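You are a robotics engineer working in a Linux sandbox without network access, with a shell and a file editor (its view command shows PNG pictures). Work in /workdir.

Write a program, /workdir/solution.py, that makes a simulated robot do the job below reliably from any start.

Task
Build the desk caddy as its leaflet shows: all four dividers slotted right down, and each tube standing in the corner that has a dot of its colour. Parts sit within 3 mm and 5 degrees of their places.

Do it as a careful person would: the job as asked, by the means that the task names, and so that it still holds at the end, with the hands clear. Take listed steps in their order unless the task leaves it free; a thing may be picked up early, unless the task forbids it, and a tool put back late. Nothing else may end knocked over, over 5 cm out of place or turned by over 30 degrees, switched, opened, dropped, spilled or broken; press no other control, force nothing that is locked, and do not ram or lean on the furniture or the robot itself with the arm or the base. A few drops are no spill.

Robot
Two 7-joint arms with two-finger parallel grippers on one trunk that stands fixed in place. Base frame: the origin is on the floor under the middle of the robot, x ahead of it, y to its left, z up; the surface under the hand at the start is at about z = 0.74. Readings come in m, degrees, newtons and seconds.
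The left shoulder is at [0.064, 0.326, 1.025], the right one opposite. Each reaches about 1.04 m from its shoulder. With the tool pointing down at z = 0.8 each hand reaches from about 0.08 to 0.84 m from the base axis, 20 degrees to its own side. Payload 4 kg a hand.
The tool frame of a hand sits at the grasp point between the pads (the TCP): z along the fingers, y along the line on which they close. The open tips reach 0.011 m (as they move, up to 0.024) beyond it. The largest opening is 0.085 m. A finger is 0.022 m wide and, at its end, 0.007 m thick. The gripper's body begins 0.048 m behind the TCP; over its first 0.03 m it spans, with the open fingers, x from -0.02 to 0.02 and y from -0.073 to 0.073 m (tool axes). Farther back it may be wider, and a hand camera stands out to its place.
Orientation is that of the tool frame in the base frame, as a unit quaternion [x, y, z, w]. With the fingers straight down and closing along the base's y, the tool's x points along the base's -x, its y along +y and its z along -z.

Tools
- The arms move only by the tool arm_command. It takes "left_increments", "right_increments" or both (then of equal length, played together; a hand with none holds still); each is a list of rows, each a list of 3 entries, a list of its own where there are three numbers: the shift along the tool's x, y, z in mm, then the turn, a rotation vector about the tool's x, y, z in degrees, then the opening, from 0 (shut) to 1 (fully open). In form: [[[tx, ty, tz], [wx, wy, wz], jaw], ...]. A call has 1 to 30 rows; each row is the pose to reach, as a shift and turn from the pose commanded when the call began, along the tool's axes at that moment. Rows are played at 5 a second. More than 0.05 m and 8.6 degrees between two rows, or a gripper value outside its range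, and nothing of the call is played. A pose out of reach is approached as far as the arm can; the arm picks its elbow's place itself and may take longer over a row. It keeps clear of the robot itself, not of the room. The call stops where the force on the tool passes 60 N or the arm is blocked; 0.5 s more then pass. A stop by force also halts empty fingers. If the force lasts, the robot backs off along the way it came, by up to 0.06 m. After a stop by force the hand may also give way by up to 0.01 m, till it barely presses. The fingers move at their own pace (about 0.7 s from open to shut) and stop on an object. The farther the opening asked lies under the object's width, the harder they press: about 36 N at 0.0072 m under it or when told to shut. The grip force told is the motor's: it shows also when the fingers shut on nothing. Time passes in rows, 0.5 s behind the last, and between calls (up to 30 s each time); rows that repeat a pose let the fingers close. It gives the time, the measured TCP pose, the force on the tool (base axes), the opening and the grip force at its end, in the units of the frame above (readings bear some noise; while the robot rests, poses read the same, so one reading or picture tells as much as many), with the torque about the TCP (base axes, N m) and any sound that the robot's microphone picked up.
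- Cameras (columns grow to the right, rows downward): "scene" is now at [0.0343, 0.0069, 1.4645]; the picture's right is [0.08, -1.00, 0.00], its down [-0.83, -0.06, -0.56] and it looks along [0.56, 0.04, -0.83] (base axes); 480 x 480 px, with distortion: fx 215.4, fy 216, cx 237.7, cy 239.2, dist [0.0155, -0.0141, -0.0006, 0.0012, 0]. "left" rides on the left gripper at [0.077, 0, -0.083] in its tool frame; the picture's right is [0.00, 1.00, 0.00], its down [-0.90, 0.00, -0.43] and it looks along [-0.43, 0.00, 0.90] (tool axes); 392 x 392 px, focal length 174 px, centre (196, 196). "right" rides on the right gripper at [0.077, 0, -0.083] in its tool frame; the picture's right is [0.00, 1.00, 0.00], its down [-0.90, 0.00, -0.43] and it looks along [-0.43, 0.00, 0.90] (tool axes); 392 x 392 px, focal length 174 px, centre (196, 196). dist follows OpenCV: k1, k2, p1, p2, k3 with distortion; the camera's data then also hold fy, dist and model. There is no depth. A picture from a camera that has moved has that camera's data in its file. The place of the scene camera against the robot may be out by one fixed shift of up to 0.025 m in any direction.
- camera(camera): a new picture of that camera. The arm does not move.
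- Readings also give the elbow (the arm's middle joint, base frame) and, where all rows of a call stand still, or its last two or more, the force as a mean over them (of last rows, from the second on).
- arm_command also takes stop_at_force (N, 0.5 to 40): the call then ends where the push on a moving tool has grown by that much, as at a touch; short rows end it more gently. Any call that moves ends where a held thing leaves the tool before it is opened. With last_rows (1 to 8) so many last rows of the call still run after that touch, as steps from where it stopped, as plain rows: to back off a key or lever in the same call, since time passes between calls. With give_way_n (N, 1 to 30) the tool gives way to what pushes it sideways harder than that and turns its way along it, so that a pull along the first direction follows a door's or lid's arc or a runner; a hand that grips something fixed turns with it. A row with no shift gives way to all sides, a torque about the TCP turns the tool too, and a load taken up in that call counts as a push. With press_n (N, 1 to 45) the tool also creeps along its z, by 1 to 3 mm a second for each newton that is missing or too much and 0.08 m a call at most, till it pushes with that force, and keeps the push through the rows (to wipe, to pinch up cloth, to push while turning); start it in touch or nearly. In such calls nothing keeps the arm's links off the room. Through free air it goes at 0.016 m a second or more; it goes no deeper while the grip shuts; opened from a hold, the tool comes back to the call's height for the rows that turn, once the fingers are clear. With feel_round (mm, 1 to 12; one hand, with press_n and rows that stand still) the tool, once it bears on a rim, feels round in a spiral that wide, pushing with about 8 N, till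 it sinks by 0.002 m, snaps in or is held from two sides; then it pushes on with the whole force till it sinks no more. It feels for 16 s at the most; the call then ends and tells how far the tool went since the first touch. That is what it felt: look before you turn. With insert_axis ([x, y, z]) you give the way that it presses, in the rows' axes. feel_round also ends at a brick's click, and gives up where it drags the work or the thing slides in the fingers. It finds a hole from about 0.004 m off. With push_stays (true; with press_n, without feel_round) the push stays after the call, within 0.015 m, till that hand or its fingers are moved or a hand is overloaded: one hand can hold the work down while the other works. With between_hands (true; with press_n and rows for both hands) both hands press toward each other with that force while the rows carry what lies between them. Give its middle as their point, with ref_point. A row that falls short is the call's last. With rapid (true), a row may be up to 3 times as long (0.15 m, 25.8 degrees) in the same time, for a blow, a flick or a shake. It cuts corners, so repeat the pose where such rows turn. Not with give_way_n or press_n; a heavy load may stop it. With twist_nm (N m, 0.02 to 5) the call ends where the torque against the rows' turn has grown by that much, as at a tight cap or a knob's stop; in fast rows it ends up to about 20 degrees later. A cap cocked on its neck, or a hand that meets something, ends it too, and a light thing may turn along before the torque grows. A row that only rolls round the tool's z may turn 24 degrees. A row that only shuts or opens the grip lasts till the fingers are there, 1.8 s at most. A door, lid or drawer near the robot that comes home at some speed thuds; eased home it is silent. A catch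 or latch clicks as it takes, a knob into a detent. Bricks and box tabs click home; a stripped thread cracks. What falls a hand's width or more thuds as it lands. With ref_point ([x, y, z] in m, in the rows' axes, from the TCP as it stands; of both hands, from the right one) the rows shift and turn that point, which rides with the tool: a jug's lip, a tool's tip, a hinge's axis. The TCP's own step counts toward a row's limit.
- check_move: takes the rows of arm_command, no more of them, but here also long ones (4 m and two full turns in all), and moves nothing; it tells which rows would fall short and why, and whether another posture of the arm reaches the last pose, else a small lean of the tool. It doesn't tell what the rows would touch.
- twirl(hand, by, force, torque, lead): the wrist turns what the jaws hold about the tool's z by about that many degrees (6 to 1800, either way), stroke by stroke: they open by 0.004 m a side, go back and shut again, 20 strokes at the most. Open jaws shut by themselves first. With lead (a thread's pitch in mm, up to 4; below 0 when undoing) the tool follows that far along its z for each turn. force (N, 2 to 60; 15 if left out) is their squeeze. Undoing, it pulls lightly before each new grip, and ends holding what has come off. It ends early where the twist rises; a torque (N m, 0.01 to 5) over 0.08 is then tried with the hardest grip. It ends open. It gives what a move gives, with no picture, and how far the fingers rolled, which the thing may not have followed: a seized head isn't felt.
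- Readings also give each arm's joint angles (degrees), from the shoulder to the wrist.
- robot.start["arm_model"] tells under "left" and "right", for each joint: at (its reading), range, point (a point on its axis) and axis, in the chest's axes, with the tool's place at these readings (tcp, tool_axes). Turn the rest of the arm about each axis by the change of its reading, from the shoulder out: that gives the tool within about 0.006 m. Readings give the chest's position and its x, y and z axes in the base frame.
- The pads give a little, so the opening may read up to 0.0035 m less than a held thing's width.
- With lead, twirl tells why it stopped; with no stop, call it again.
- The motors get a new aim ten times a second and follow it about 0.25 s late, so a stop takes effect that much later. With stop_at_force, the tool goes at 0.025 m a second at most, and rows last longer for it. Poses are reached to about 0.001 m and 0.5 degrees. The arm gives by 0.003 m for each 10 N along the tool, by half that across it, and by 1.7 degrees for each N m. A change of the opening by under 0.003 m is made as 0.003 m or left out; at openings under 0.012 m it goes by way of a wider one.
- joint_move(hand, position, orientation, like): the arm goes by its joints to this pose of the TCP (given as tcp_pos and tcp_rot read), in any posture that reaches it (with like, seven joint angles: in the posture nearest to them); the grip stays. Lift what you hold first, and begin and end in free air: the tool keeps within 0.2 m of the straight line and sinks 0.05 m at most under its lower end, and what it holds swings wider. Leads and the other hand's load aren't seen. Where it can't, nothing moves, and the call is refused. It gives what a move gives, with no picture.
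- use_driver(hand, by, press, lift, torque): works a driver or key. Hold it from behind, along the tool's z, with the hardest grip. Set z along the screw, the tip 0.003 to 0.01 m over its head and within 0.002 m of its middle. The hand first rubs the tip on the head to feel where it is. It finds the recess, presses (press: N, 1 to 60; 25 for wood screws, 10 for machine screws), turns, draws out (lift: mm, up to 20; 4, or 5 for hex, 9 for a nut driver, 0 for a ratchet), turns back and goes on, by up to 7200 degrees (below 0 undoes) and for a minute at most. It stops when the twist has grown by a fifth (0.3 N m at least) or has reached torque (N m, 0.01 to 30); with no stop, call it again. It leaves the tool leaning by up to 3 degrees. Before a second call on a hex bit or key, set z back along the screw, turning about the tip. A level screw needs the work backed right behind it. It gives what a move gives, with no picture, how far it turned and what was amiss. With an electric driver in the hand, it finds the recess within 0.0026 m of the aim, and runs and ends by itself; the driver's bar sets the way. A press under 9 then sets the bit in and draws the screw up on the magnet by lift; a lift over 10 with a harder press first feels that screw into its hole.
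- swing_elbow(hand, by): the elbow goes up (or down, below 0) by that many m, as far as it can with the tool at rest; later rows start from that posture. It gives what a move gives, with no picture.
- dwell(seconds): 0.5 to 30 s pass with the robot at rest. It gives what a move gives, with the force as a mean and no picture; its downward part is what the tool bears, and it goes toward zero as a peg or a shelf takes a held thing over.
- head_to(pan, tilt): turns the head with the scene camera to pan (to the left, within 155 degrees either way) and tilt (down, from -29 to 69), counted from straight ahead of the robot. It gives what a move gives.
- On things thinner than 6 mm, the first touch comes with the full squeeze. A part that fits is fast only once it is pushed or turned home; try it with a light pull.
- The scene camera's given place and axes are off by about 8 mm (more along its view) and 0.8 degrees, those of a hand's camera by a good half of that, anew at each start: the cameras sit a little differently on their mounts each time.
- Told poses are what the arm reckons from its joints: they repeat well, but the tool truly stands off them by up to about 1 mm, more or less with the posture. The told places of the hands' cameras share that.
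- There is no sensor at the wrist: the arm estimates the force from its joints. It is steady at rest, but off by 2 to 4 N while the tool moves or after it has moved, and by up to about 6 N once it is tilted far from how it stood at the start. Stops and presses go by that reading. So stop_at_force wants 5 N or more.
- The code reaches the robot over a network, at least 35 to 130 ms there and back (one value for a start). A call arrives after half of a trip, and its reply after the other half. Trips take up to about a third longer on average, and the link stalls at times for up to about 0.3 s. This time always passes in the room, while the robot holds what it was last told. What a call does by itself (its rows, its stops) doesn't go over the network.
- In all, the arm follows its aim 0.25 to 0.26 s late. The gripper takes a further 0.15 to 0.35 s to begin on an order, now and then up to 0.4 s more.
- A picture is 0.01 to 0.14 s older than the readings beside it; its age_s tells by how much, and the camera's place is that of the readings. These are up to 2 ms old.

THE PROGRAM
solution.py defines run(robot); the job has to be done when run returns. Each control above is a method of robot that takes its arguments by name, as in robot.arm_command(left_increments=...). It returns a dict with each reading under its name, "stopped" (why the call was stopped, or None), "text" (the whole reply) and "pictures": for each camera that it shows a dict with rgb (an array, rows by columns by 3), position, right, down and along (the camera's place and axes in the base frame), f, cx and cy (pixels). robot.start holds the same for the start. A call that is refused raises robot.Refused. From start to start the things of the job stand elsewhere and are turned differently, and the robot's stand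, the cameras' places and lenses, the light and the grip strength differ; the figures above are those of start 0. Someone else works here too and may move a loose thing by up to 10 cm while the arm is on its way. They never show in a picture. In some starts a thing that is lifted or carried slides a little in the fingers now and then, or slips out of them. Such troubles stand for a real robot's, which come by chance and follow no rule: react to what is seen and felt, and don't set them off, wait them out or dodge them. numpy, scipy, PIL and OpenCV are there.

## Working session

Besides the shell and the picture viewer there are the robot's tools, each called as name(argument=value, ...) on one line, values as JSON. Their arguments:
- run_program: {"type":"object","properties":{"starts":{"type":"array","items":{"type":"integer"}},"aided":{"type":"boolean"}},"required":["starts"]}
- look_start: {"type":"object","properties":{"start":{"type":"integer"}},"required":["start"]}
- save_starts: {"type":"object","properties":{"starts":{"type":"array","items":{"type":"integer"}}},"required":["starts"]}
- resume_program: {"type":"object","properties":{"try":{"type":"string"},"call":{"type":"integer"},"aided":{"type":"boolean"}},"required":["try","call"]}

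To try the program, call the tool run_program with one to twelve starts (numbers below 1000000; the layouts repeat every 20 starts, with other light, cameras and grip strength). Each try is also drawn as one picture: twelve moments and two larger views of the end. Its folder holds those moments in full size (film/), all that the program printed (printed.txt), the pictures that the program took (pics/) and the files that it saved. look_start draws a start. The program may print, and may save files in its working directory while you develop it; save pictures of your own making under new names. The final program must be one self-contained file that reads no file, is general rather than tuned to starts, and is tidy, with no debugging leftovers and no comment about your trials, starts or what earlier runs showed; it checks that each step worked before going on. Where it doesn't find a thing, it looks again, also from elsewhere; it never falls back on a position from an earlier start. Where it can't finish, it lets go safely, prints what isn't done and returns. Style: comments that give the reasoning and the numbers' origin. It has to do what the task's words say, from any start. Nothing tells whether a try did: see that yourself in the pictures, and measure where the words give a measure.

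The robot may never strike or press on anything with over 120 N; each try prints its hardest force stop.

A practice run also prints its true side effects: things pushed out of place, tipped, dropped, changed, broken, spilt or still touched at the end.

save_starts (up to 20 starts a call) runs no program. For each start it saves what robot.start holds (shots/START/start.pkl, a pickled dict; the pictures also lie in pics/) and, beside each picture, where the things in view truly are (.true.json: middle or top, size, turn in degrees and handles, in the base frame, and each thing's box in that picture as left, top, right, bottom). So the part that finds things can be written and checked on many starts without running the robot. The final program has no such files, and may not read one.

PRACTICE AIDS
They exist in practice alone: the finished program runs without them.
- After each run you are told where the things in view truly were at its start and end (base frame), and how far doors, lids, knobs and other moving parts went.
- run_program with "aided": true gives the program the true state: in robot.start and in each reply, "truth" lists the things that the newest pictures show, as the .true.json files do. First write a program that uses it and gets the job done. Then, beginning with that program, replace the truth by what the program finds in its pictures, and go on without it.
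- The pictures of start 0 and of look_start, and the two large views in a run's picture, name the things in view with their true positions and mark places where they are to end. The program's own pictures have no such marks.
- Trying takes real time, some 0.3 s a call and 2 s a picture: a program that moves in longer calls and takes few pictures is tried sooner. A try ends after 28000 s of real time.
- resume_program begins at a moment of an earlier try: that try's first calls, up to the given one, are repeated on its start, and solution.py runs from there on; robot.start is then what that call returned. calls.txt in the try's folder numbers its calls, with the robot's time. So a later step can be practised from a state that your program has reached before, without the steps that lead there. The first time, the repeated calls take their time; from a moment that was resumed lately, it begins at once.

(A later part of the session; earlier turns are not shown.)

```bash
            ring = moved(self.shell.pose, ring)
            pixels = view.pixels(moved(inverse(view.pose), ring))
            seen = view.shows(pixels) & ~view.hides(ring, self.solids())
            for n, tube in enumerate(self.tubes):
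                likeness[n, k] += sampled(view.likeness(tube.colour), pixels) @ seen / len(ring)
        order = max(itertools.permutations(range(4)), key=lambda order: likeness[range(4), order].sum())
        if likeness[range(4), order].min() < 0.5:
            raise Setback("the dots in the shell can't be read")
        self.dots = {tube.colour: corners[k] for tube, k in zip(self.tubes, order)}

    def find_racks(self, views):
        """Finds the racks by their colour on the mat, and the dividers that stand in them."""
        for cards in (self.cards[3:], self.cards[:3]):
            model, rack = cards[0], Rack(cards[0])
            places = self.mat_points(0.006)
            blobs = ColourSearch([(4 * MM * np.r_[[X], [Y]] + 16 * MM * Z, "card", 1)], views, self.solids())
            places = places[blobs.scores(np.array([frame(place) for place in places])) > 0.5]
            poses = np.array([frame(place) for place in places] + [self.mat.pose])[:, None] \
                @ [spin(Z, yaw) for yaw in range(0, 180, 6)]
            found = ColourSearch(rack.probes, views, self.solids()).best(
                poses.reshape(-1, 4, 4), spread((3, 3, 0), (0, 0, 2)), len(cards) + 3, 0.045)
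            # Short and long racks look much alike; the divider's outline tells them apart.
            fits = [Fit(model, pose @ frame(model.height / 2 * Z), views, self.solids() + [(rack, pose)],
                        spread((3, 3, 0.5), (2, 0.3, 1.5))) for pose, _ in found]
            poses = []
            for fit in sorted(fits, key=lambda fit: -fit.merit):
                if fit.merit > SURE and all(np.linalg.norm((fit.pose - pose)[:3, 3]) > 0.02 for pose in poses):
                    poses.append(fit.pose)
            # The nearest goes first, so that no divider is lifted over another.
            for card, pose in zip(cards, sorted(poses[:len(cards)], key=lambda pose: pose[0, 3])):
                self.found(card, pose)
                self.racks.append(Rack(card))
                foot = (pose @ frame(-card.height / 2 * Z))[:2, 3]
                self.racks[-1].pose = frame((*foot, MAT_Z)) @ spin(Z, bearing(pose[:3, 0]))

    # -- Finding a part that is missing -------------------------------------------------------

    def search_tube(self, tube, views):
        """The best fit of the tube in these views: standing, lying, or at any slant on other things."""
        solids = self.solids(tube)
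        x, y, _ = self.mat.place
        space = pose_grid(x + np.arange(-0.22, 0.36, 0.015), y + np.arange(-0.6, 0.6, 0.015),
                          np.arange(0.76, 0.93 if self.holder(tube) else 0.86, 0.015), [np.eye(4)])
        blobs = ColourSearch([(5 * MM * np.r_[[Z], [-Z]], tube.colour, 1)], views, solids)
        search = ColourSearch(tube.probes, views, solids)
        lying = [spin(Z, yaw) @ spin(Y, 90) for yaw in range(0, 180, 20)]
        slanting = [spin(Z, yaw) @ spin(Y, tilt) for yaw in range(0, 360, 30) for tilt in (15, 45, 75)]
        fits = []
        for blob, _ in blobs.best(space, np.zeros(6), 3, 0.07):
            xs, ys, zs = blob[:3, 3, None] + np.arange(-0.036, 0.04, 0.012)
            starts = search.best(pose_grid(xs[1::2], ys[1::2], zs[1::2], slanting), spread(8, 10))
            for rise, turns, yaw in ((tube.height / 2, [np.eye(4)], 0), (Tube.RADIUS, lying, 7)):
                poses = pose_grid(xs, ys, [0], turns)
                poses[:, 2, 3] = self.surface(poses[:, :3, 3]) + rise
                starts += search.best(poses, spread((6, 6, 0), (0, 0, yaw)))
            for pose, _ in starts:
                fits.append(Fit(tube, pose, views, solids, spread(5, (5, 5, 0)), (8, 6, 4, 3, 2, 1.5)))
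            if max(fit.merit for fit in fits) > 0.7:
                break
        best = max(fits, key=lambda fit: fit.merit)
        # The colour search is loosest along the tube, where only a few edges hold it.
        fits = [Fit(tube, best.pose @ frame(slide * MM * Z), views, solids, spread(4, (4, 4, 0)))
                for slide in (0, -14, -7, 7, 14)]
        return max(fits, key=lambda fit: fit.merit)

    def search_card(self, card, views):
        """The best fit of the divider in these views, or None if they hold no likely edge."""
        solids = self.solids(card)
        search = LineSearch(card, views, solids)
        guesses = search.guesses()
        if not len(guesses):
            return None
        fits = [Fit(card, pose, views, solids, spread(3, 4))
                for pose, _ in search.best(guesses, spread(3, 3 if card.long else 5), 8, 8 * MM)]
        # The edges of known things bear out a wrong pose too, but only new ones count in full.
        for fit, newness in zip(fits, search.scores(np.array([fit.pose for fit in fits]))):
            fit.support *= min(1, newness / 0.35)
        return self.right_way_up(card, max(fits, key=lambda fit: fit.merit), views)

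    def look_round(self, spot):
        """Four pictures of a spot from all sides, by the nearer hand that is free."""
        arm = min(self.arms, key=lambda arm: np.linalg.norm(spot - arm.shoulder) + bool(arm.load))
        arm.other.make_way()
        points = spot + rectangle(0.04, 0.04, 0, 0.04)[0]
        out = bearing(spot - arm.shoulder)
        return [view for turn in (-135, -45, 45, 135) for view in arm.look(points, out + turn, 32, 0.23)]

    def find(self, part):
        """Looks for a missing part: where it was last, then all over the table."""
        search = self.search_card if part in self.cards else self.search_tube
        last = self.missing[part]
        spots = [self.mat.place + (x, y, 0.02) for x in (-0.08, 0.14) for y in (-0.42, -0.21, 0, 0.21, 0.42)]
        if last is not None:
            last = last if self.holder(part) else np.r_[last[:2], MAT_Z + 0.02]
            spots = [last] + sorted(spots, key=lambda spot: np.linalg.norm(spot - last))
        for spot in spots:
            for closer in (False, True):
                views = self.look_round(spot)
                fit = len(views) > 1 and (self.track_shell(views) or True) and search(part, views)
                if not fit or fit.merit < DOUBTFUL:
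                    break
                if fit.merit > SURE and (closer or np.linalg.norm(fit.pose[:3, 3] - spot) < 0.08):
                    self.found(part, fit.pose)
                    self.check_others(part, views)
                    return
                spot = fit.pose[:3, 3]
        raise Setback(f"the {part.name} is nowhere to be seen")

    def check_others(self, part, views):
        """What fell may have hit something else; such a part counts as missing too."""
        for other in self.parts:
            if other is not part and other.pose is not None and not self.holder(other):
                fit = self.refit(other, views, other.unsure)
                if fit.seen > 80 and fit.merit < 0.4:
                    self.lose(other)
E
cat > src/e_job.py <<'E'


# ---------------------------------------------------------------------------------------------
# Ways to take hold of a part.

class Grip:
    """`tool` is the tool's pose in the part's frame and `width` the part's between the pads; the
    fingers come in at `opening` and leave at `release`. `cost` ranks it among the others."""

    def __init__(self, tool, cost, width, opening, release, pinch=False):
        self.tool, self.cost, self.pinch = tool, cost, pinch
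        self.width, self.opening, self.release = width, opening, release


def face_grips(card):
    """By the faces, from the top edge: the only grip with which a divider can be slotted in."""
    depths = (31, 10) if card.long else (11, 6)     # of the pads' middle, 15 mm beyond the TCP
    return [Grip(frame((along * MM, 0, card.height / 2 - depth * MM)) @ pointing_down(0, lean) @ frame(-15 * MM * Z),
                 abs(along) / 20 + (depth != depths[0]) + (lean / 40) ** 2, Card.THICKNESS, 21 * MM, 16 * MM)
            for lean in range(-40, 41, 10) for along in (0, -12, 12, -24, 24) for depth in depths]


def edge_grips(card):
    """A pinch across the top and bottom edges near one end, for a divider that lies."""
    down = -card.pose[2, :3]
    into = Y * np.sign(down[1])
    middle = Card.WING / 2 - card.height / 2
    ends = (72, 58, 83) if card.long else (33, 20)
    grips = []
    # Square to the card grips best; upright, the lower finger gets nearer to the ground. The pads'
    # friction holds the card up to some 25 degrees out of square.
    slope = np.degrees(np.arctan2(down[2], abs(down[1])))
    for skew in {0, *(np.clip(slope * share, -25, 25).round() for share in (0.5, 1))}:
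        ahead = unit(into + np.tan(np.radians(skew)) * Z)
        width = Card.WING * np.cos(np.radians(skew)) + Card.THICKNESS * np.sin(np.radians(abs(skew)))
        past = Card.WING / 2 * np.sin(np.radians(abs(skew)))    # to the farther edge
        for end, side, camera, lean, depth, spare in itertools.product(
                ends, (-1, 1), (-1, 1), (0, -12, 12, -25, 25), (5, 1.2), (14, 8)):
            axes = frame(axes=np.column_stack([camera * X, np.cross(ahead, camera * X), ahead])) @ spin(Y, lean)
            # The tips' leading corner goes `depth` beyond the middle of the card's thickness.
            back = tip_reach(width) + 11 * MM * np.tan(np.radians(abs(lean))) - past - depth * MM
            cost = (end != ends[0]) + (camera == side) + abs(lean) / 15 + abs(skew) / 15 + (depth < 5) + (spare < 14)
            grips.append(Grip(frame((side * end * MM, 0, middle)) @ axes @ frame(-back * Z), 0.6 * cost,
                              width, width + spare * MM, Card.WING + 12 * MM, pinch=True))
    return grips


def round_grips(tube):
    """Across the tube near its upper end, which leaves the fingers above the shell's rim."""
    insets = (40, 22) if tube.height > 0.1 else (18, 30)
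    grips = []
    for lean, inset, (opening, aside) in itertools.product(
            (0, *range(15, 91, 15), *range(-15, -91, -15)), insets, ((68, 0), (54, 0), (54, -6), (54, 6))):
        tool = frame((tube.height / 2 - inset * MM) * Z) @ pointing_down(0, lean) @ frame((0, aside * MM, -8 * MM))
        cost = 0.4 * (inset != insets[0]) + 0.6 * (opening < 68) + abs(aside) / 3
        grip = Grip(tool, cost, 2 * Tube.RADIUS, opening * MM, 52 * MM)
        if hand_shape(68).depth_of(moved(inverse(tool), tube.skin)).min() > 3 * MM:
            grips.append(grip)
    return grips


# ---------------------------------------------------------------------------------------------
# The job.

class Job:
    BACK = 55 * MM      # the hand takes its last look at a part this far short of the grip
    DEPTH = Shell.RIM - Shell.FLOOR
    HOVER = DEPTH + 14 * MM     # a part is lined up this far above its place

    def __init__(self, robot):
        self.bench = Bench(robot)
        self.shunned = []   # tool poses at which a step failed

    # -- Where a part is to go ----------------------------------------------------------------

    def places(self, part):
        """The part's free places in the shell's frame. Of the short dividers' slots, the one
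        farthest from the racks comes first, so that none is carried over another."""
        bench, rise = self.bench, Shell.FLOOR + part.height / 2
        if part in bench.tubes:
            return [frame((*(Shell.CORNER * bench.dots[part.colour]), rise))]
        if part.long:
            return [frame(rise * Z) @ spin(Z, 90)]
        slots = [frame((0, k * Shell.SLOT_PITCH, rise)) for k in (-1, 0, 1)]
        slots.sort(key=lambda slot: -sum(np.linalg.norm((bench.shell.pose @ slot - rack.pose)[:3, 3])
                                         for rack in bench.racks))
        taken = [place for other, place in bench.seated.items() if other is not part]
        return [slot for slot in slots if not any(np.allclose(slot, place) for place in taken)]

    def note_if_seated(self, part):
        """The task allows 3 mm and 5 degrees. The slots and cells leave less play than that, so
        what matters is that the part is in them and right down; a fit may be off by a millimetre."""
        self.bench.seated.pop(part, None)
        for place in self.places(part):
            off = inverse(self.bench.shell.pose @ place) @ part.pose
            upright = abs(off[2, 2]) if part in self.bench.tubes else min(off[2, 2], abs(off[0, 0]))
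            if np.linalg.norm(off[:2, 3]) < 4 * MM and abs(off[2, 3]) < 2.2 * MM and upright > np.cos(np.radians(5)):
                self.bench.seated[part] = place
        return part in self.bench.seated

    def free_spots(self, part):
        """A few points on the mat, well apart, that are far from other things and near the robot."""
        points = self.bench.mat_points(0.02)
        merit = np.minimum(self.bench.clutter(part).query(points[:, :2])[0], 0.1)
        merit -= 0.1 * np.linalg.norm(points - part.place, axis=1) + 0.1 * np.abs(points[:, 1])
        spots = []
        for _ in range(3):
            spots.append(points[np.argmax(merit)])
            merit[np.linalg.norm(points - spots[-1], axis=1) < 0.1] = -np.inf
        return spots

    def stages(self, part):
        """Where a part may be taken, best first, as (action, function of arm and grip giving poses).
        All but the first are for a part that can't be put in its place as it is held."""
        spots = self.free_spots(part)

        def on_mat(turns):
            return lambda arm, grip: [frame(spot - moved(turn, part.corners)[:, 2].min() * Z) @ turn
                                      for spot in spots for turn in turns]

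        def home(arm, grip):
            return [] if grip.pinch else [self.bench.shell.pose @ self.places(part)[0]]

        def between_hands(arm, grip):
            # With the top edge tipped toward the other arm, both hands lean by 45 degrees.
            return [raised(frame(spot), TALLEST + 0.035) @ spin(Z, yaw) @ spin(X, 45 * arm.side)
                    for spot in spots for yaw in (0, -25, 25)] if grip.pinch else []

        def lying(tilts):
            return on_mat([spin(Z, yaw) @ spin(X, tilt) for yaw in range(0, 360, 45) for tilt in tilts])

        if part in self.bench.tubes:
            return [(self.insert, home), (self.set_down, on_mat([np.eye(4)])), (self.set_down, lying([90]))]
        return [(self.insert, home), (self.hand_over, between_hands), (self.set_down, lying([90, 35]))]

    # -- Choosing a grip ----------------------------------------------------------------------

    def efforts(self, arm, tools):
        """How awkward it is to work at these tool poses, with room to back off and to lift."""
        slant = angle(tools[:, :3, 2], -Z)
        nearby = np.array([tools, frame(0.08 * Z) @ tools, tools @ frame(-self.BACK * Z)])
        costs = arm.strain(nearby).max(0) + np.where(slant < 75, (slant / 35) ** 2, np.inf)
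        costs += 0.5 * (arm.joints(tools)[:, 6] / 150) ** 2 + np.abs(tools[:, 1, 3] - arm.shoulder[1])
        for tool in self.shunned:
            costs += 1.5 * (np.abs(tools - tool)[:, :3] < (0.3, 0.3, 0.3, 0.015)).all((1, 2))
        return costs

    @staticmethod
    def clearance(room, tool, grip, picking):
        """The least gap round the hand at work and on its way in or out."""
        away, opening = (-tool[:3, 2], grip.opening) if picking else (Z, grip.release)
        gap = np.inf
        for distance, width in ((0, opening), (0, grip.width), (0.015, opening), (0.03, opening), (0.055, opening)):
            pose = frame(distance * away) @ tool
            # A pinch may graze what the card lies on, since it feels its way.
            gap = min(gap, room.gap(pose, width) + 2.5 * MM * grip.pinch)
            if gap < 1.5 * MM:
                break
        return gap

    def easiest(self, room, tools, efforts, grip, picking):
        """The cost and the number of the best of these tool poses that has room."""
        best = np.inf, None
        for k in np.argsort(efforts):
            if efforts[k] >= best[0]:
                break
            gap = self.clearance(room, tools[k], grip, picking)
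            cost = efforts[k] + max(0, 1 - gap / (8 * MM)) ** 2 * 2
            if gap > 1.5 * MM and cost < best[0]:
                best = cost, k
        return best

    def plan(self, part, arms):
        """The best (arm, grip, part's pose as gripped, next action, tool pose for it)."""
        giver = self.bench.holder(part)
        if part in self.bench.tubes:
            grips = round_grips(part)
            # With its x upward, one of a lying tube's symmetries faces straight up.
            self.bench.found(part, part.pose @ spin(Z, bearing(part.pose[2, :2])))
        else:
            grips = face_grips(part) + ([] if giver else edge_grips(part))
        starts = part.pose @ part.symmetries
        rooms = {arm: Room(arm, (part, arm.other)) for arm in arms}
        for action, goals in self.stages(part):
            options = []
            for arm, grip in itertools.product(arms, grips):
                ends = goals(arm, grip)
                picks = starts @ grip.tool
                if len(ends) and angle(picks[:, :3, 2], -Z).min() < 75:
                    drops = (np.array(ends)[:, None] @ part.symmetries @ grip.centred).reshape(-1, 4, 4)
                    efforts = self.efforts(arm, picks), self.efforts(arm, drops)
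                    options.append((grip.cost + efforts[0].min() + efforts[1].min(), arm, grip, picks, drops, efforts))
            best, least = None, np.inf
            for bound, arm, grip, picks, drops, efforts in sorted(options, key=lambda option: option[0]):
                if bound >= least:
                    break
                cost, pick = self.easiest(Room(arm, (part,)) if giver else rooms[arm], picks, efforts[0], grip, True)
                if pick is not None:
                    more, drop = self.easiest(rooms[arm], drops, efforts[1], grip, False)
                    if grip.cost + cost + more < least:
                        best, least = (arm, grip, starts[pick], action, drops[drop]), grip.cost + cost + more
            if best:
                return best
        raise Setback(f"the {part.name} lies where no hand can take it")

    # -- Taking a part ------------------------------------------------------------------------

    def fetch(self, part, arms):
        bench, giver = self.bench, self.bench.holder(part)
        arm, grip, pose, action, drop = self.plan(part, arms)
        bench.found(part, pose)
        if action == self.insert and not giver:
            self.watch(arm, part, drop, grip.width, inverse(grip.centred))
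        self.shunned.append(part.pose @ grip.tool)
        arm.jaw = grip.opening
        arm.ask_room([part.pose @ grip.tool])
        arm.go(part.pose @ grip.tool @ frame(-self.BACK * Z))

        # It may have been moved meanwhile.
        views = [hand.snap() for hand in (arm, giver) if hand]
        fit = bench.refit(part, views, part.unsure)
        if grip.pinch or giver:
            fit = bench.right_way_up(part, fit, views)
        if fit.seen > 20 and fit.merit < 0.45:
            bench.lose(part)
            raise Setback(f"the {part.name} isn't where it was")
        bench.found(part, fit.pose)
        if not within(step_between(pose, fit.pose), 6, 6):
            raise Setback(f"the {part.name} lies otherwise than it seemed")

        tool = part.pose @ grip.tool
        arm.move(tool @ frame(-30 * MM * Z))
        if grip.pinch:
            # A flat divider is only 3 mm high, so the tips feel for the ground. They stand out
            # farther as they shut, and are drawn back by that much.
            arm.move(tool @ frame(-6 * MM * Z), 5 * MM, feel=8)
            if arm.move(tool @ frame(5 * MM * Z), 2 * MM, feel=6):
                arm.move(arm.aim @ frame((tip_reach(grip.opening) - tip_reach(grip.width) + 0.3 * MM) * Z))
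            blocked = step_between(arm.pose, tool)[2] > 3 * MM
        else:
            blocked = arm.move(tool, 5 * MM, feel=9)
        if blocked or not self.shut_on(arm, part, grip):
            arm.set_jaw(grip.opening)
            arm.move(tool @ frame(-self.BACK * Z))
            bench.lose(part)
            raise Setback(f"the {arm.name} hand didn't get hold of the {part.name}")
        self.shunned.pop()

        if giver:
            giver.let_go(giver.grip.release)
            giver.move(giver.aim @ frame(-0.07 * Z))
            giver.make_way()
        else:
            # Out of a rack the way is along the divider, which may lean a little.
            stands = abs(part.pose[2, 2]) > 0.99
            if arm.shift(20 * MM * (part.pose[:3, 2] * np.sign(part.pose[2, 2]) if stands else Z), 5 * MM, feel=20):
                arm.let_go(grip.opening)
                bench.lose(part)
                raise Setback(f"the {part.name} is stuck")
        arm.clear_off()

    def shut_on(self, arm, part, grip):
        """Shuts the fingers on the part, taking it from the other hand if that holds it."""
        giver = self.bench.holder(part)
        if giver:
            giver.load = None
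        if grip.width > 0.02:
            # A tube, or a card on its edges, could be crushed: the fingers slow down before it and
            # ask for only 4 mm less than its width, which gives some 20 N.
            arm.set_jaw(grip.width + 5 * MM)
            arm.set_jaw(grip.width - 4 * MM)
        else:
            arm.set_jaw(0)
        if not arm.holds() or arm.width > grip.width + 7 * MM:
            if giver:
                giver.load = part
            return False
        arm.load, arm.grip, arm.hold = part, grip, inverse(grip.centred)
        if grip.pinch:
            arm.hold = inverse(arm.pose) @ part.pose
        return True

    # -- Taking it on -------------------------------------------------------------------------

    def deliver(self, arm, first_stage=0):
        """Takes the held part to the best place that this hand can reach with it."""
        part, room = arm.load, Room(arm, (arm.other,))
        for action, goals in self.stages(part)[first_stage:]:
            ends = goals(arm, arm.grip)
            if len(ends):
                tools = (np.array(ends)[:, None] @ part.symmetries @ inverse(arm.hold)).reshape(-1, 4, 4)
                # Of poses that are about as good, the one with least turning is taken.
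                turning = np.abs(arm.joints(tools) - arm.joints(arm.aim))[:, 6] / 200
                _, best = self.easiest(room, tools, self.efforts(arm, tools) + turning, arm.grip, False)
                if best is not None:
                    self.shunned.append(tools[best])
                    return action(arm, tools[best])
        raise Setback(f"the {arm.name} hand can't take the {part.name} anywhere")

    def hand_over(self, arm, tool):
        arm.go(tool)
        part = arm.load
        views = [arm.snap()]
        fit = self.bench.refit(part, views, spread(3, 6), [part.pose @ spin(X, tilt) for tilt in (-20, -10, 10, 20)])
        fit = self.bench.right_way_up(part, fit, views)
        if fit.merit < SURE:
            self.bench.lose(part)
            raise Setback(f"the {part.name} has shifted in the {arm.name} hand")
        self.bench.found(part, fit.pose)
        self.fetch(part, [arm.other])

    def set_down(self, arm, tool):
        part = arm.load
        arm.go(frame(25 * MM * Z) @ tool)
        arm.shift(-40 * MM * Z, 3 * MM, feel=7)
        arm.let_go(arm.grip.release)
        self.bench.lose(part)
        arm.move(arm.aim @ frame(-self.BACK * Z))
        arm.clear_off()

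    def watch(self, arm, part, tool, width, hold):
        """Posts the other hand where its camera will see the part come to the rim, unless it is there."""
        bench, watcher = self.bench, arm.other
        tools = [frame(rise * Z) @ tool for rise in (self.HOVER, 0)]
        pose = tools[0] @ hold
        if self.post is not None and within(step_between(self.post[0], watcher.aim), 5, 3) \
                and within(step_between(self.post[1], tool), 20, 35):
            return
        toward = watcher.shoulder - pose[:3, 3]
        if part in bench.cards:
            # A divider's own hand sees it edge on, so this one looks at its face.
            toward = pose[:3, 1] * np.sign(pose[:3, 1] @ toward)
        points = moved(pose, part.skin)
        points = points[points[:, 2] < points[:, 2].min() + 0.025][::7]
        room = Room(watcher, (arm,), [(width, tool, (part, tool @ hold)) for tool in tools])
        room.hands += bench.solids(part)
        bench.track_shell(watcher.look(points, bearing(toward), 55, 0.2, room=room))
        self.post = watcher.aim, tool

    def line_up(self, arm, place):
        """Looks at the held part over the shell, and gives the tool pose that would seat it."""
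        bench, part = self.bench, arm.load
        views = [arm.snap(), arm.other.snap()]
        if bench.track_shell(views) and np.linalg.norm((bench.shell.pose @ place - part.pose)[:2, 3]) > 0.012:
            raise Setback("the shell has been moved")
        bench.anchor(views)
        # It may have slid or swung in the fingers, but stays square to them.
        slides = [frame(drop * MM * Z) @ arm.pose @ frame(15 * MM * Z) @ spin(Y, swing) @ frame(-15 * MM * Z) @ arm.hold
                  for drop in (0, -6, -12, 6) for swing in (0, -7, 7)]
        fit = bench.refit(part, views, spread((3, 1.5, 3), (1, 3, 1)) if part in bench.cards else part.unsure, slides)
        if fit.merit < 0.45:
            bench.lose(part)
            raise Setback(f"the {part.name} has shifted in the {arm.name} hand")
        bench.found(part, fit.pose)
        return bench.shell.pose @ place @ inverse(arm.hold)

    def insert(self, arm, tool):
        bench, part = self.bench, arm.load
        place = inverse(bench.shell.pose) @ tool @ arm.hold
        self.watch(arm, part, tool, arm.width, arm.hold)
        arm.go(frame(self.HOVER * Z) @ tool)
        self.watch(arm, part, tool, arm.width, arm.hold)
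        # The openings leave 1.5 to 2 mm to each side. After a miss the aim is varied by less than that.
        for aside in ((0, 0), (0, 0), (1.2, 0), (-1.2, 0), (0, 1.2), (0, -1.2)):
            for _ in range(4):
                tool = self.line_up(arm, place)
                near = within(step_between(arm.pose, frame(self.HOVER * Z) @ tool), 3, 1.2)
                if near:
                    break
                arm.move(frame(self.HOVER * Z) @ tool, 5 * MM)
            tool = frame((bench.shell.pose @ place)[:3, :2] @ aside * MM) @ tool
            arm.settle(frame((self.DEPTH + 4 * MM) * Z) @ tool)
            if self.lower(arm, tool):
                break
            arm.shift((tool[2, 3] + self.HOVER - arm.aim[2, 3]) * Z, 5 * MM)
        else:
            raise Setback(f"the {part.name} doesn't go into its place")

        arm.let_go(arm.grip.release)
        arm.shift(45 * MM * Z, 8 * MM)
        arm.clear_off()
        self.inspect([part], [arm.snap(), arm.other.snap()])
        if part not in bench.seated:
            raise Setback(f"the {part.name} isn't right in its place")

    def lower(self, arm, tool):
        """Lowers the part until it touches, and gives whether that is on the shell's floor."""
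        # The force reading wanders by up to 4 N, so a touch half way down is tried again harder.
        for force in (9, 14):
            touched = arm.shift((tool[2, 3] - 8 * MM - arm.aim[2, 3]) * Z, 2 * MM, feel=force)
            height = arm.pose[2, 3] - tool[2, 3]
            if not touched or not 2 * MM < height < self.DEPTH - 8 * MM:
                break
        return touched and abs(height) < 2.5 * MM

    def inspect(self, parts, views):
        """Checks in these views whether the parts are in their places."""
        bench = self.bench
        bench.track_shell(views)
        bench.anchor(views)
        for part in parts:
            fit = bench.refit(part, views, part.unsure)
            if fit.seen > 20 and fit.merit < 0.4:
                bench.lose(part)
            else:
                bench.found(part, fit.pose)
                self.note_if_seated(part)

    # -- The whole ----------------------------------------------------------------------------

    post = None

    def advance(self, part):
        """Does the next thing that brings the part nearer to its place."""
        bench = self.bench
        if bench.missing:
            lost = next(iter(bench.missing))
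            bench.find(lost)
            if not bench.holder(lost):
                self.note_if_seated(lost)
        elif bench.holder(part):
            self.deliver(bench.holder(part))
        else:
            self.fetch(part, bench.arms)

    def regroup(self):
        """After a setback: brings the hands into free air, and into a good posture."""
        for arm in self.bench.arms:
            with contextlib.suppress(Setback):
                arm.clear_off()
            with contextlib.suppress(Setback):
                if arm.tangled:
                    arm.unwind()

    def attempt(self, step, *arguments):
        try:
            step(*arguments)
            return True
        except Setback as setback:
            print(f"Setback: {setback}")
            self.regroup()
            return False

    def build(self):
        bench = self.bench
        if not any(self.attempt(bench.survey) for _ in range(3)):
            return
        for _ in range(3):
            for part in bench.parts:
                self.shunned = []
                for _ in range(60):
                    if part in bench.seated and not bench.missing:
                        break
                    self.attempt(self.advance, part)
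                else:
                    return
            self.attempt(lambda: self.inspect(bench.parts, bench.look_round(bench.shell.place + 0.06 * Z)))
            if len(bench.seated) == len(bench.parts):
                return

    def finish(self):
        """Puts down what a hand still holds, takes the hands away and tells what is left undone."""
        for arm in self.bench.arms:
            if arm.load:
                self.attempt(self.deliver, arm, 2)
            self.attempt(arm.make_way)
        undone = [part.name for part in self.bench.parts if part not in self.bench.seated]
        print("Not in place: " + ", ".join(undone) if undone else "The caddy is built.")


def run(robot):
    job = Job(robot)
    job.build()
    job.finish()
E
python3 - <<'E'
def edit(f):
    global s,F; F=f; s=open(f).read()
def sub(a,b):
    global s
    assert s.count(a)==1,a; s=s.replace(a,b); open(F,'w').write(s)
edit('/workdir/src/a_geometry.py')
sub("import functools\n","import contextlib\nimport functools\n")
sub('''    THICKNESS, WING = 3.2 * MM, 41 * MM     # the wings stand as high as the short dividers
''','''    THICKNESS, WING = 3.2 * MM, 41 * MM     # the wings stand as high as the short dividers
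    symmetries = np.array([np.eye(4), spin(Z, 180)])
    unsure = spread(2, 2)
''')
sub('''    BAND = 8 * MM, 13 * MM      # a white band lies this far from each end
''','''    BAND = 8 * MM, 13 * MM      # a white band lies this far from each end
    symmetries = np.array([spin(X, flip) @ spin(Z, turn) for flip in (0, 180) for turn in range(0, 360, 15)])
    unsure = spread(3, (3, 3, 0))
''')
edit('/workdir/src/c_motion.py')
sub('''# No part can stand higher than the long divider's handle in the shell (0.865). A hand that stays
# above this is safe while some part's place is unknown.
ABOVE_ALL = 0.885
''','')
edit('/workdir/src/a_geometry.py')
sub('''MAT_Z = TABLE_Z + 9 * MM    # the blue mat's top
''','''MAT_Z = TABLE_Z + 9 * MM    # the blue mat's top
TALLEST = MAT_Z + 116 * MM  # the long divider's handle in the shell; no part stands higher
''')
edit('/workdir/src/b_vision.py')
sub("ABOVE_ALL + 0.08","TALLEST + 0.1")
edit('/workdir/src/e_job.py')
sub('''    def __init__(self, tool, cost, width, opening, release, pinch=False):
        self.tool, self.cost, self.pinch = tool, cost, pinch
''','''    def __init__(self, tool, cost, width, opening, release, pinch=False, aside=0):
        # A hand that comes in off centre, to miss a neighbour, draws the part to its middle.
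        self.tool, self.centred = tool @ frame(aside * Y), tool
        self.cost, self.pinch = cost, pinch
''')
sub("@ frame((0, aside * MM, -8 * MM))","@ frame(-8 * MM * Z)")
sub('''        grip = Grip(tool, cost, 2 * Tube.RADIUS, opening * MM, 52 * MM)
        if hand_shape(68).depth_of(moved(inverse(tool), tube.skin)).min() > 3 * MM:
            grips.append(grip)
''','''        if hand_shape(68).depth_of(moved(inverse(tool), tube.skin)).min() > 3 * MM:
            grips.append(Grip(tool, cost, 2 * Tube.RADIUS, opening * MM, 52 * MM, aside=aside * MM))
''')
E
cat > dev/hooks.py <<'E'


# ======================= development hooks (not in the final program) =======================
import builtins, pickle, time, traceback
np.set_printoptions(precision=2, suppress=True, linewidth=220)
_T0 = time.process_time()
_B = [None]
def log(*a): builtins.print('%5.0f %4.0f' % (_B[0].readings['time'] if _B[0] else 0, time.process_time() - _T0), *a, file=open('log.txt', 'a'))
def print(*a): log('>>>', *a); builtins.print(*a)
def show(p): return None if p is None else np.r_[p[:3, 3] * 1000, Rotation.from_matrix(p[:3, :3]).as_rotvec(degrees=True)].round(1)
def tshow(p):
    t, h = tilt_and_heading(p); return '%s h%.0f tilt(%.0f,%.0f)' % ((p[:3, 3] * 1000).round(1), h, t[0], t[1])
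def state(b): return dict(things={t.name: t.pose for t in [b.mat, b.leaflet, b.shell, *b.parts]}, racks=[(r.boxes[0, 1, 0] > 0.08, r.pose) for r in b.racks], mounts=[a.mount for a in b.arms], last={p.name: v for p, v in b.missing.items()}, seated={p.name: v for p, v in b.seated.items()}, loads=[(a.load and a.load.name, a.hold, a.jaw) for a in b.arms], dots=b.dots, readings={k: v for k, v in b.readings.items() if k not in ('pictures',)}, truth=_TR)
def pack(v): return dict(rgb=v.rgb.astype(np.uint8), told=v.told, focal=v.focal, middle=v.middle, anchor=v.anchor, arm=v.arm and v.arm.name, hands=[(round(h.boxes[5, 1, 1] * -2000), p) for h, p in v.hands], truth=getattr(v, 'truth', None))
_N = [0]; _TR = []
def dump(tag, b, views, **kw):
    _N[0] += 1
    pickle.dump(dict(state=state(b), views=[pack(v) for v in views], **kw), open(f'd{_N[0]:02d}_{tag}.pkl', 'wb')); return f'd{_N[0]:02d}'
def truth_of(part, pose, views):
    key = {'shell': 'caddy shell', 'long divider': 'long'}.get(part.name, part.name.split()[0])
    T = [t for v in views for t in getattr(v, 'truth', []) if t['name'].startswith(key)]
    if not T or pose is None: return ''
    c = pose[:3, 3] + (0.023 * Z if part.name == 'shell' else 0)
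    t = min(T, key=lambda t: np.linalg.norm(t['centre'] - c))
    e = c - t['centre']; S = [t for v in views for t in getattr(v, 'truth', []) if t['name'].startswith('caddy shell')]
    rel = '' if not S else ' rel %s' % ((e - (_B[0].shell.place + 0.023 * Z - S[0]['centre'])) * 1000).round(1)
    return 'err %s%s yaw %s tilt %s (fit %.1f %.1f)' % ((e * 1000).round(1), rel, t['yaw'], t['tilt'], bearing(pose[:3, 0]), angle(pose[:3, 2], Z))
def wrap(cls, name):
    def deco(f):
        old = getattr(cls, name)
        setattr(cls, name, lambda *a, **k: f(old, *a, **k))
    return deco
@wrap(Bench, '__init__')
def _(old, b, robot):
    old(b, robot); _B[0] = b
    cam = robot.camera
    class R:
        Refused = robot.Refused; start = robot.start
        def __getattr__(s, n): return getattr(robot, n)
        def camera(s, **k):
            r = cam(**k); _TR[:] = r.get('truth', []); return r
    b.robot = R()
@wrap(Arm, 'snap')
def _(old, a):
    v = old(a); v.truth = list(_TR); return v
@wrap(Bench, 'survey')
def _(old, b):
    old(b)
    log('survey', [np.r_[a.mount[:3] * 1000, a.mount[3:]].round(1) for a in b.arms], 'shell', show(b.shell.pose), 'missing', [p.name for p in b.missing])
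@wrap(Bench, 'find_racks')
def _(old, b, views):
    dump('survey', b, views); old(b, views)
    for p in b.parts: log('  ', p.name, truth_of(p, p.pose, views) or show(p.pose))
@wrap(Bench, 'refit')
def _(old, b, part, views, *a):
    import sys
    who = sys._getframe(2).f_code.co_name
    d = dump(who, b, views, part=part.name) if who != 'check_others' and (who != 'inspect' or len(views) < 3 or part is b.parts[0]) else ''
    f = old(b, part, views, *a)
    st = step_between(part.pose, f.pose)
    if who != 'check_others' or f.merit < 0.6: log('    refit', who, d, part.name, 'm %.2f n %d' % (f.merit, f.seen), np.r_[st[:3] * 1000, st[3:]].round(1), truth_of(part, f.pose, views))
    return f
for _n in ('search_card', 'search_tube'):
    @wrap(Bench, _n)
    def _(old, b, part, views):
        d = dump('search', b, views, part=part.name) if len(views) < 7 else ''
        f = old(b, part, views)
        log('    search', d, part.name, len(views), f and ('m %.2f n %d' % (f.merit, f.seen), show(f.pose), truth_of(part, f.pose, views)))
        return f
@wrap(Bench, 'track_shell')
def _(old, b, views):
    p = b.shell.pose
    try: r = old(b, views)
    except Setback: log('   shell lost', dump('shell', b, views)); raise
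    if r: log('   shell moved', dump('shell', b, views), show(p), show(b.shell.pose), truth_of(b.shell, b.shell.pose, views))
    return r
@wrap(Job, 'plan')
def _(old, j, part, arms):
    try: r = old(j, part, arms)
    except Setback: log('   no plan', dump('plan', j.bench, [], part=part.name)); raise
    arm, grip, pose, action, drop = r
    log('PLAN', part.name, arm.name, 'pinch' * grip.pinch, 'cost %.1f' % grip.cost, tshow(pose @ grip.tool), action.__name__, tshow(drop))
    return r
@wrap(Job, 'lower')
def _(old, j, arm, tool):
    m0 = (arm.pose - tool)[:2, 3] * 1000
    r = old(j, arm, tool)
    log('    lower', r, 'from', m0.round(1), 'to', ((arm.pose - tool)[:3, 3] * 1000).round(1), j.bench.readings[arm.name + '_ft_force'], j.bench.readings[arm.name + '_ft_torque'], 'q', np.round(j.bench.readings[arm.name + '_joint angles']))
    return r
@wrap(Job, 'shut_on')
def _(old, j, arm, part, grip):
    r = old(j, arm, part, grip)
    log('    shut', r, arm.width, j.bench.readings[arm.name + '_grasp_force'], j.bench.readings[arm.name + '_ft_force'])
    return r
@wrap(Arm, 'route')
def _(old, a, goal, turns):
    r = old(a, goal, turns)
    if r is None: log('   no route', a.name, tshow(a.aim), tshow(goal), dump('route', a.bench, [], goal=goal, arm=a.name))
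    return r
@wrap(Arm, 'viewpoint')
def _(old, a, points, *b, **k):
    r = old(a, points, *b, **k)
    if r is None: log('   no viewpoint', a.name, points.mean(0), b[:3])
    return r
_run = run
def run(robot):
    try: _run(robot)
    except Exception: log(traceback.format_exc())
    log('end')
E
python3 - <<'E'
s=open('/workdir/dev/off.py').read()
s=s.replace("b.last_seen={p:s['last'][p.name] for p in b.parts if p.name in s['last']}; b.dots=s['dots']","""b.missing={p:s['last'][p.name] for p in b.parts if p.name in s['last']}; b.dots=s['dots']
    b.named={p.name:p for p in b.parts}; b.seated={b.named[n]:v for n,v in s.get('seated',{}).items()}
    for a,(l,h,j) in zip(b.arms,s.get('loads',[])): a.load=b.named.get(l); a.hold=h; a.jaw=j""")
s=s.replace("for a,m in zip(b.arms,s['mounts']): a.mount=m","for a,m in zip(b.arms,s['mounts']): a.mount=m if m.ndim==1 else step_between(np.eye(4),m)")
s=s.replace("w.anchor=v['anchor'];","w.anchor=v['anchor']; w.truth=v.get('truth') or [];")
open('/workdir/dev/off.py','w').write(s)
E
cat > dev/t7.py <<'E'
exec(open('/workdir/dev/off.py').read())
for f in sys.argv[1:]:
    b,V,d=restore(f); print(f); t0=time.time()
    for t in b.parts: t.pose=None
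    close=V[:6]+V[9:15]; wide=V[6:9]+V[15:]
    fit=Fit(b.shell,b.shell.pose,close+wide,[],spread((3,3,0),(0,0,2)),(3,2,1.5,1.5),b.arms); b.shell.pose=fit.pose
    print(show(fit.pose),fit.merit,[np.r_[a.mount[:3]*1000,a.mount[3:]] for a in b.arms],time.time()-t0)
    views=close[::3]+wide
    b.find_mat_and_leaflet(views); print(show(b.mat.pose),show(b.leaflet.pose),time.time()-t0)
    for t in b.tubes:
        fit=b.search_tube(t,views); print(t.name,'%.2f'%fit.merit,fit.seen,show(fit.pose),'%.1f'%(time.time()-t0))
        if fit.merit>SURE: b.found(t,fit.pose)
    b.find_racks(views); print([show(c.pose) for c in b.cards],time.time()-t0)
    b.missing={}
    j=Job.__new__(Job); j.bench=b; j.shunned=[]
    for p in b.parts:
        if p.pose is None: continue
        arm,grip,pose,action,drop=j.plan(p,b.arms); tool=pose@grip.tool
        print(p.name,arm.name,'%.1f'%grip.cost,tilt_and_heading(tool),action.__name__,tilt_and_heading(drop),'%.1f'%(time.time()-t0))
        b.seated[p]=j.places(p)[0]; p.pose=b.shell.pose@b.seated[p]
E
python3 dev/t7.py runs/010_start{0,2,3}/d01_survey.pkl
```

```text
runs/010_start0/d01_survey.pkl
[602.8  93.5 748.7   0.    0.    0. ] 0.9389025724884473 [array([-0.88,  0.12,  6.56,  0.29, -0.19, -0.04]), array([-2.15,  0.91, 10.75, -0.21,  0.25,  0.08])] 1.5407097339630127
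[565.2  91.7 749.    0.    0.    0.1] [790.1 126.9 740.   -1.6  20.    9.3] 4.489116668701172
yellow tube 0.86 244 [ 668.6 -371.4  762.4  -66.8   70.5   67.2] 9.9
blue tube 0.90 404 [ 689.3  -69.8  803.6   -0.2   -0.3 -171.5] 15.8
purple tube 0.82 268 [ 512.9 -116.2  789.4   -0.1    0.1   93.9] 20.4
green tube 0.83 223 [ 583.  -245.3  789.8   -0.1   -0.1    0. ] 26.2
[array([493. , 353.9, 768.9,   0.2,   0.2,  89.9]), array([552.3, 354.4, 769.3,  -0.2,  -0.2,  89.8]), array([612.7, 354.1, 769.3,  -1. ,  -1. ,  89.8]), array([685.9, 353.9, 804.7,  -1.3,  -1.3,  89.7])] 38.45423984527588
short divider 1 left 0.0 (array([0.02, 0.21, 0.  ]), np.float64(89.94604166151491)) insert (array([0., 0., 0.]), np.float64(0.01112884396850616)) 38.7
short divider 2 left 0.0 (array([ 0.01, -0.26,  0.  ]), np.float64(89.84951800586686)) insert (array([0., 0., 0.]), np.float64(0.01112884396850616)) 39.1
short divider 3 left 0.0 (array([ 0.01, -1.23,  0.  ]), np.float64(89.77894809089481)) insert (array([0., 0., 0.]), np.float64(0.01112884396850616)) 39.4
long divider left 0.0 (array([ 0.02, -1.64,  0.  ]), np.float64(89.68268621669094)) insert (array([0., 0., 0.]), np.float64(-89.98887115603151)) 39.6
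yellow tube right 1.0 (array([-44.63,   2.42,   0.  ]), np.float64(86.90057814407756)) insert (array([43.46, 11.66,  0.  ]), np.float64(105.0111288439685)) 40.4
blue tube left 0.0 (array([ -7.5 , -12.99,   0.  ]), np.float64(-29.050130890056973)) insert (array([-14.49,  -3.89,   0.  ]), np.float64(-74.98887115603154)) 40.7
purple tube right 0.0 (array([-0.11, -0.03,  0.  ]), np.float64(28.220512095474696)) insert (array([0., 0., 0.]), np.float64(15.01112884396851)) 41.1
green tube right 0.0 (array([ -8.23, -12.73,   0.  ]), np.float64(-32.72819334628797)) insert (array([  0., -15.,   0.]), np.float64(0.011128843968505235)) 41.6
runs/010_start2/d01_survey.pkl
[552.2 143.4 748.8   0.    0.    0.2] 0.9473645085813236 [array([-0.27, -0.54, -6.2 , -0.28, -0.23,  0.37]), array([ 3.63,  2.16, -7.32, -0.74,  0.03,  0.16])] 1.0523467063903809
[513.7 143.  749.    0.    0.    0.2] [720.5  88.3 740.    0.3  20.   -1.6] 3.7879858016967773
yellow tube 0.87 124 [ 697.6 -312.7  760.1  -82.8   59.1   83.2] 7.8
blue tube 0.89 377 [647.5 -17.6 804.1  -0.    0.2 156.2] 11.7
purple tube 0.85 235 [474.5 -49.9 789.   -0.1   0.1  20.6] 15.7
green tube 0.90 156 [ 499.7 -301.5  760.6  -68.8   69.1   69.3] 20.9
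[array([442.9, 400.5, 769.1,   1.5,   1.5,  91. ]), array([501.4, 403.7, 768.9,  -0.7,  -0.8,  90.5]), array([561.2, 404. , 769.3,  -1.8,  -1.9,  90.1]), array([634.6, 403.9, 804.3,  -1.1,  -0.9,  89.9])] 36.496936082839966
short divider 1 left 0.0 (array([0.02, 1.89, 0.  ]), np.float64(91.00616906492652)) insert (array([0., 0., 0.]), np.float64(0.15017082357697595)) 36.9
short divider 2 left 0.0 (array([ 0.02, -0.94,  0.  ]), np.float64(90.53270269819046)) insert (array([0., 0., 0.]), np.float64(0.15017082357697595)) 37.4
short divider 3 left 0.0 (array([ 0.03, -2.37,  0.  ]), np.float64(90.1085801320987)) insert (array([0., 0., 0.]), np.float64(0.15017082357697595)) 37.7
long divider left 0.0 (array([-0.13, -1.28,  0.  ]), np.float64(89.91452622615728)) insert (array([0., 0., 0.]), np.float64(-89.84982917642303)) 38.0
yellow tube right 0.4 (array([-42.34, -14.59,   0.  ]), np.float64(109.00892899605148)) insert (array([38.91, 22.6 ,  0.  ]), np.float64(120.15017082357697)) 39.0
blue tube left 0.0 (array([ -6.77, -13.42,   0.  ]), np.float64(-26.279399824022818)) insert (array([ 10.63, -10.58,   0.  ]), np.float64(45.150170823576964)) 39.5
purple tube left 0.0 (array([-0.16,  0.1 ,  0.  ]), np.float64(-46.618239366037)) insert (array([0., 0., 0.]), np.float64(15.150170823576971)) 40.1
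green tube right 0.0 (array([-29.53,   0.13,   0.  ]), np.float64(89.75290206368884)) insert (array([  0.16, -60.  ,   0.  ]), np.float64(0.15017082357697187)) 42.2
runs/010_start3/d01_survey.pkl
[452.1 144.6 748.4   0.    0.   -0.1] 0.9527392991862695 [array([ 3.69, -4.18, -0.53,  0.01, -0.08, -0.22]), array([ 2.73,  2.52, -4.08,  0.03, -0.83, -0.14])] 1.0762779712677002
[412.7 144.7 749.    0.    0.    0.1] [647.9 185.5 740.   -0.8  20.    4.5] 3.115396022796631
yellow tube 0.69 188 [ 549.4 -203.5  803.9   -0.3   -0.4  -45.8] 7.8
blue tube 0.85 395 [508.  -32.2 803.8  -0.5   0.6 163.8] 11.9
purple tube 0.81 238 [373.9 -65.9 789.   -0.1  -0.3  -0. ] 16.1
green tube 0.81 160 [ 359.2 -215.1  789.8   -0.     0.9    0. ] 21.1
[array([342.8, 404.1, 768.9,   0.1,   0.1,  90.2]), array([402.2, 404.3, 768.8,   0. ,   0. ,  90.1]), array([462.3, 404.2, 768.9,  -0.9,  -0.9,  89.9]), array([535. , 404.2, 804.3,  -1.6,  -1.5,  89.9])] 32.65617394447327
short divider 1 left 0.0 (array([-0.01,  0.17,  0.  ]), np.float64(90.17916822267495)) insert (array([0., 0., 0.]), np.float64(-0.07666963898478299)) 33.0
short divider 2 left 0.0 (array([0.01, 0.03, 0.  ]), np.float64(90.12207283977182)) insert (array([0., 0., 0.]), np.float64(-0.07666963898478299)) 33.3
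short divider 3 left 0.0 (array([-0.01, -1.17,  0.  ]), np.float64(89.94133912035164)) insert (array([0., 0., 0.]), np.float64(-0.07666963898478299)) 33.6
long divider left 0.0 (array([-0.04, -1.93,  0.  ]), np.float64(89.95749713772757)) insert (array([0., 0., 0.]), np.float64(-90.0766696389848)) 33.8
yellow tube right 0.0 (array([-0.41, -0.22,  0.  ]), np.float64(13.288834629020217)) insert (array([0., 0., 0.]), np.float64(89.92333036101522)) 34.1
blue tube left 0.0 (array([-0.45, -0.27,  0.  ]), np.float64(-44.632302613161244)) insert (array([0., 0., 0.]), np.float64(14.923330361015218)) 34.4
purple tube right 0.0 (array([-0.13, -0.3 ,  0.  ]), np.float64(36.88154644455744)) insert (array([0., 0., 0.]), np.float64(14.923330361015218)) 34.8
green tube left 0.0 (array([-0.02,  0.88,  0.  ]), np.float64(-58.61616717398021)) insert (array([0., 0., 0.]), np.float64(-15.07666963898478)) 35.1
```

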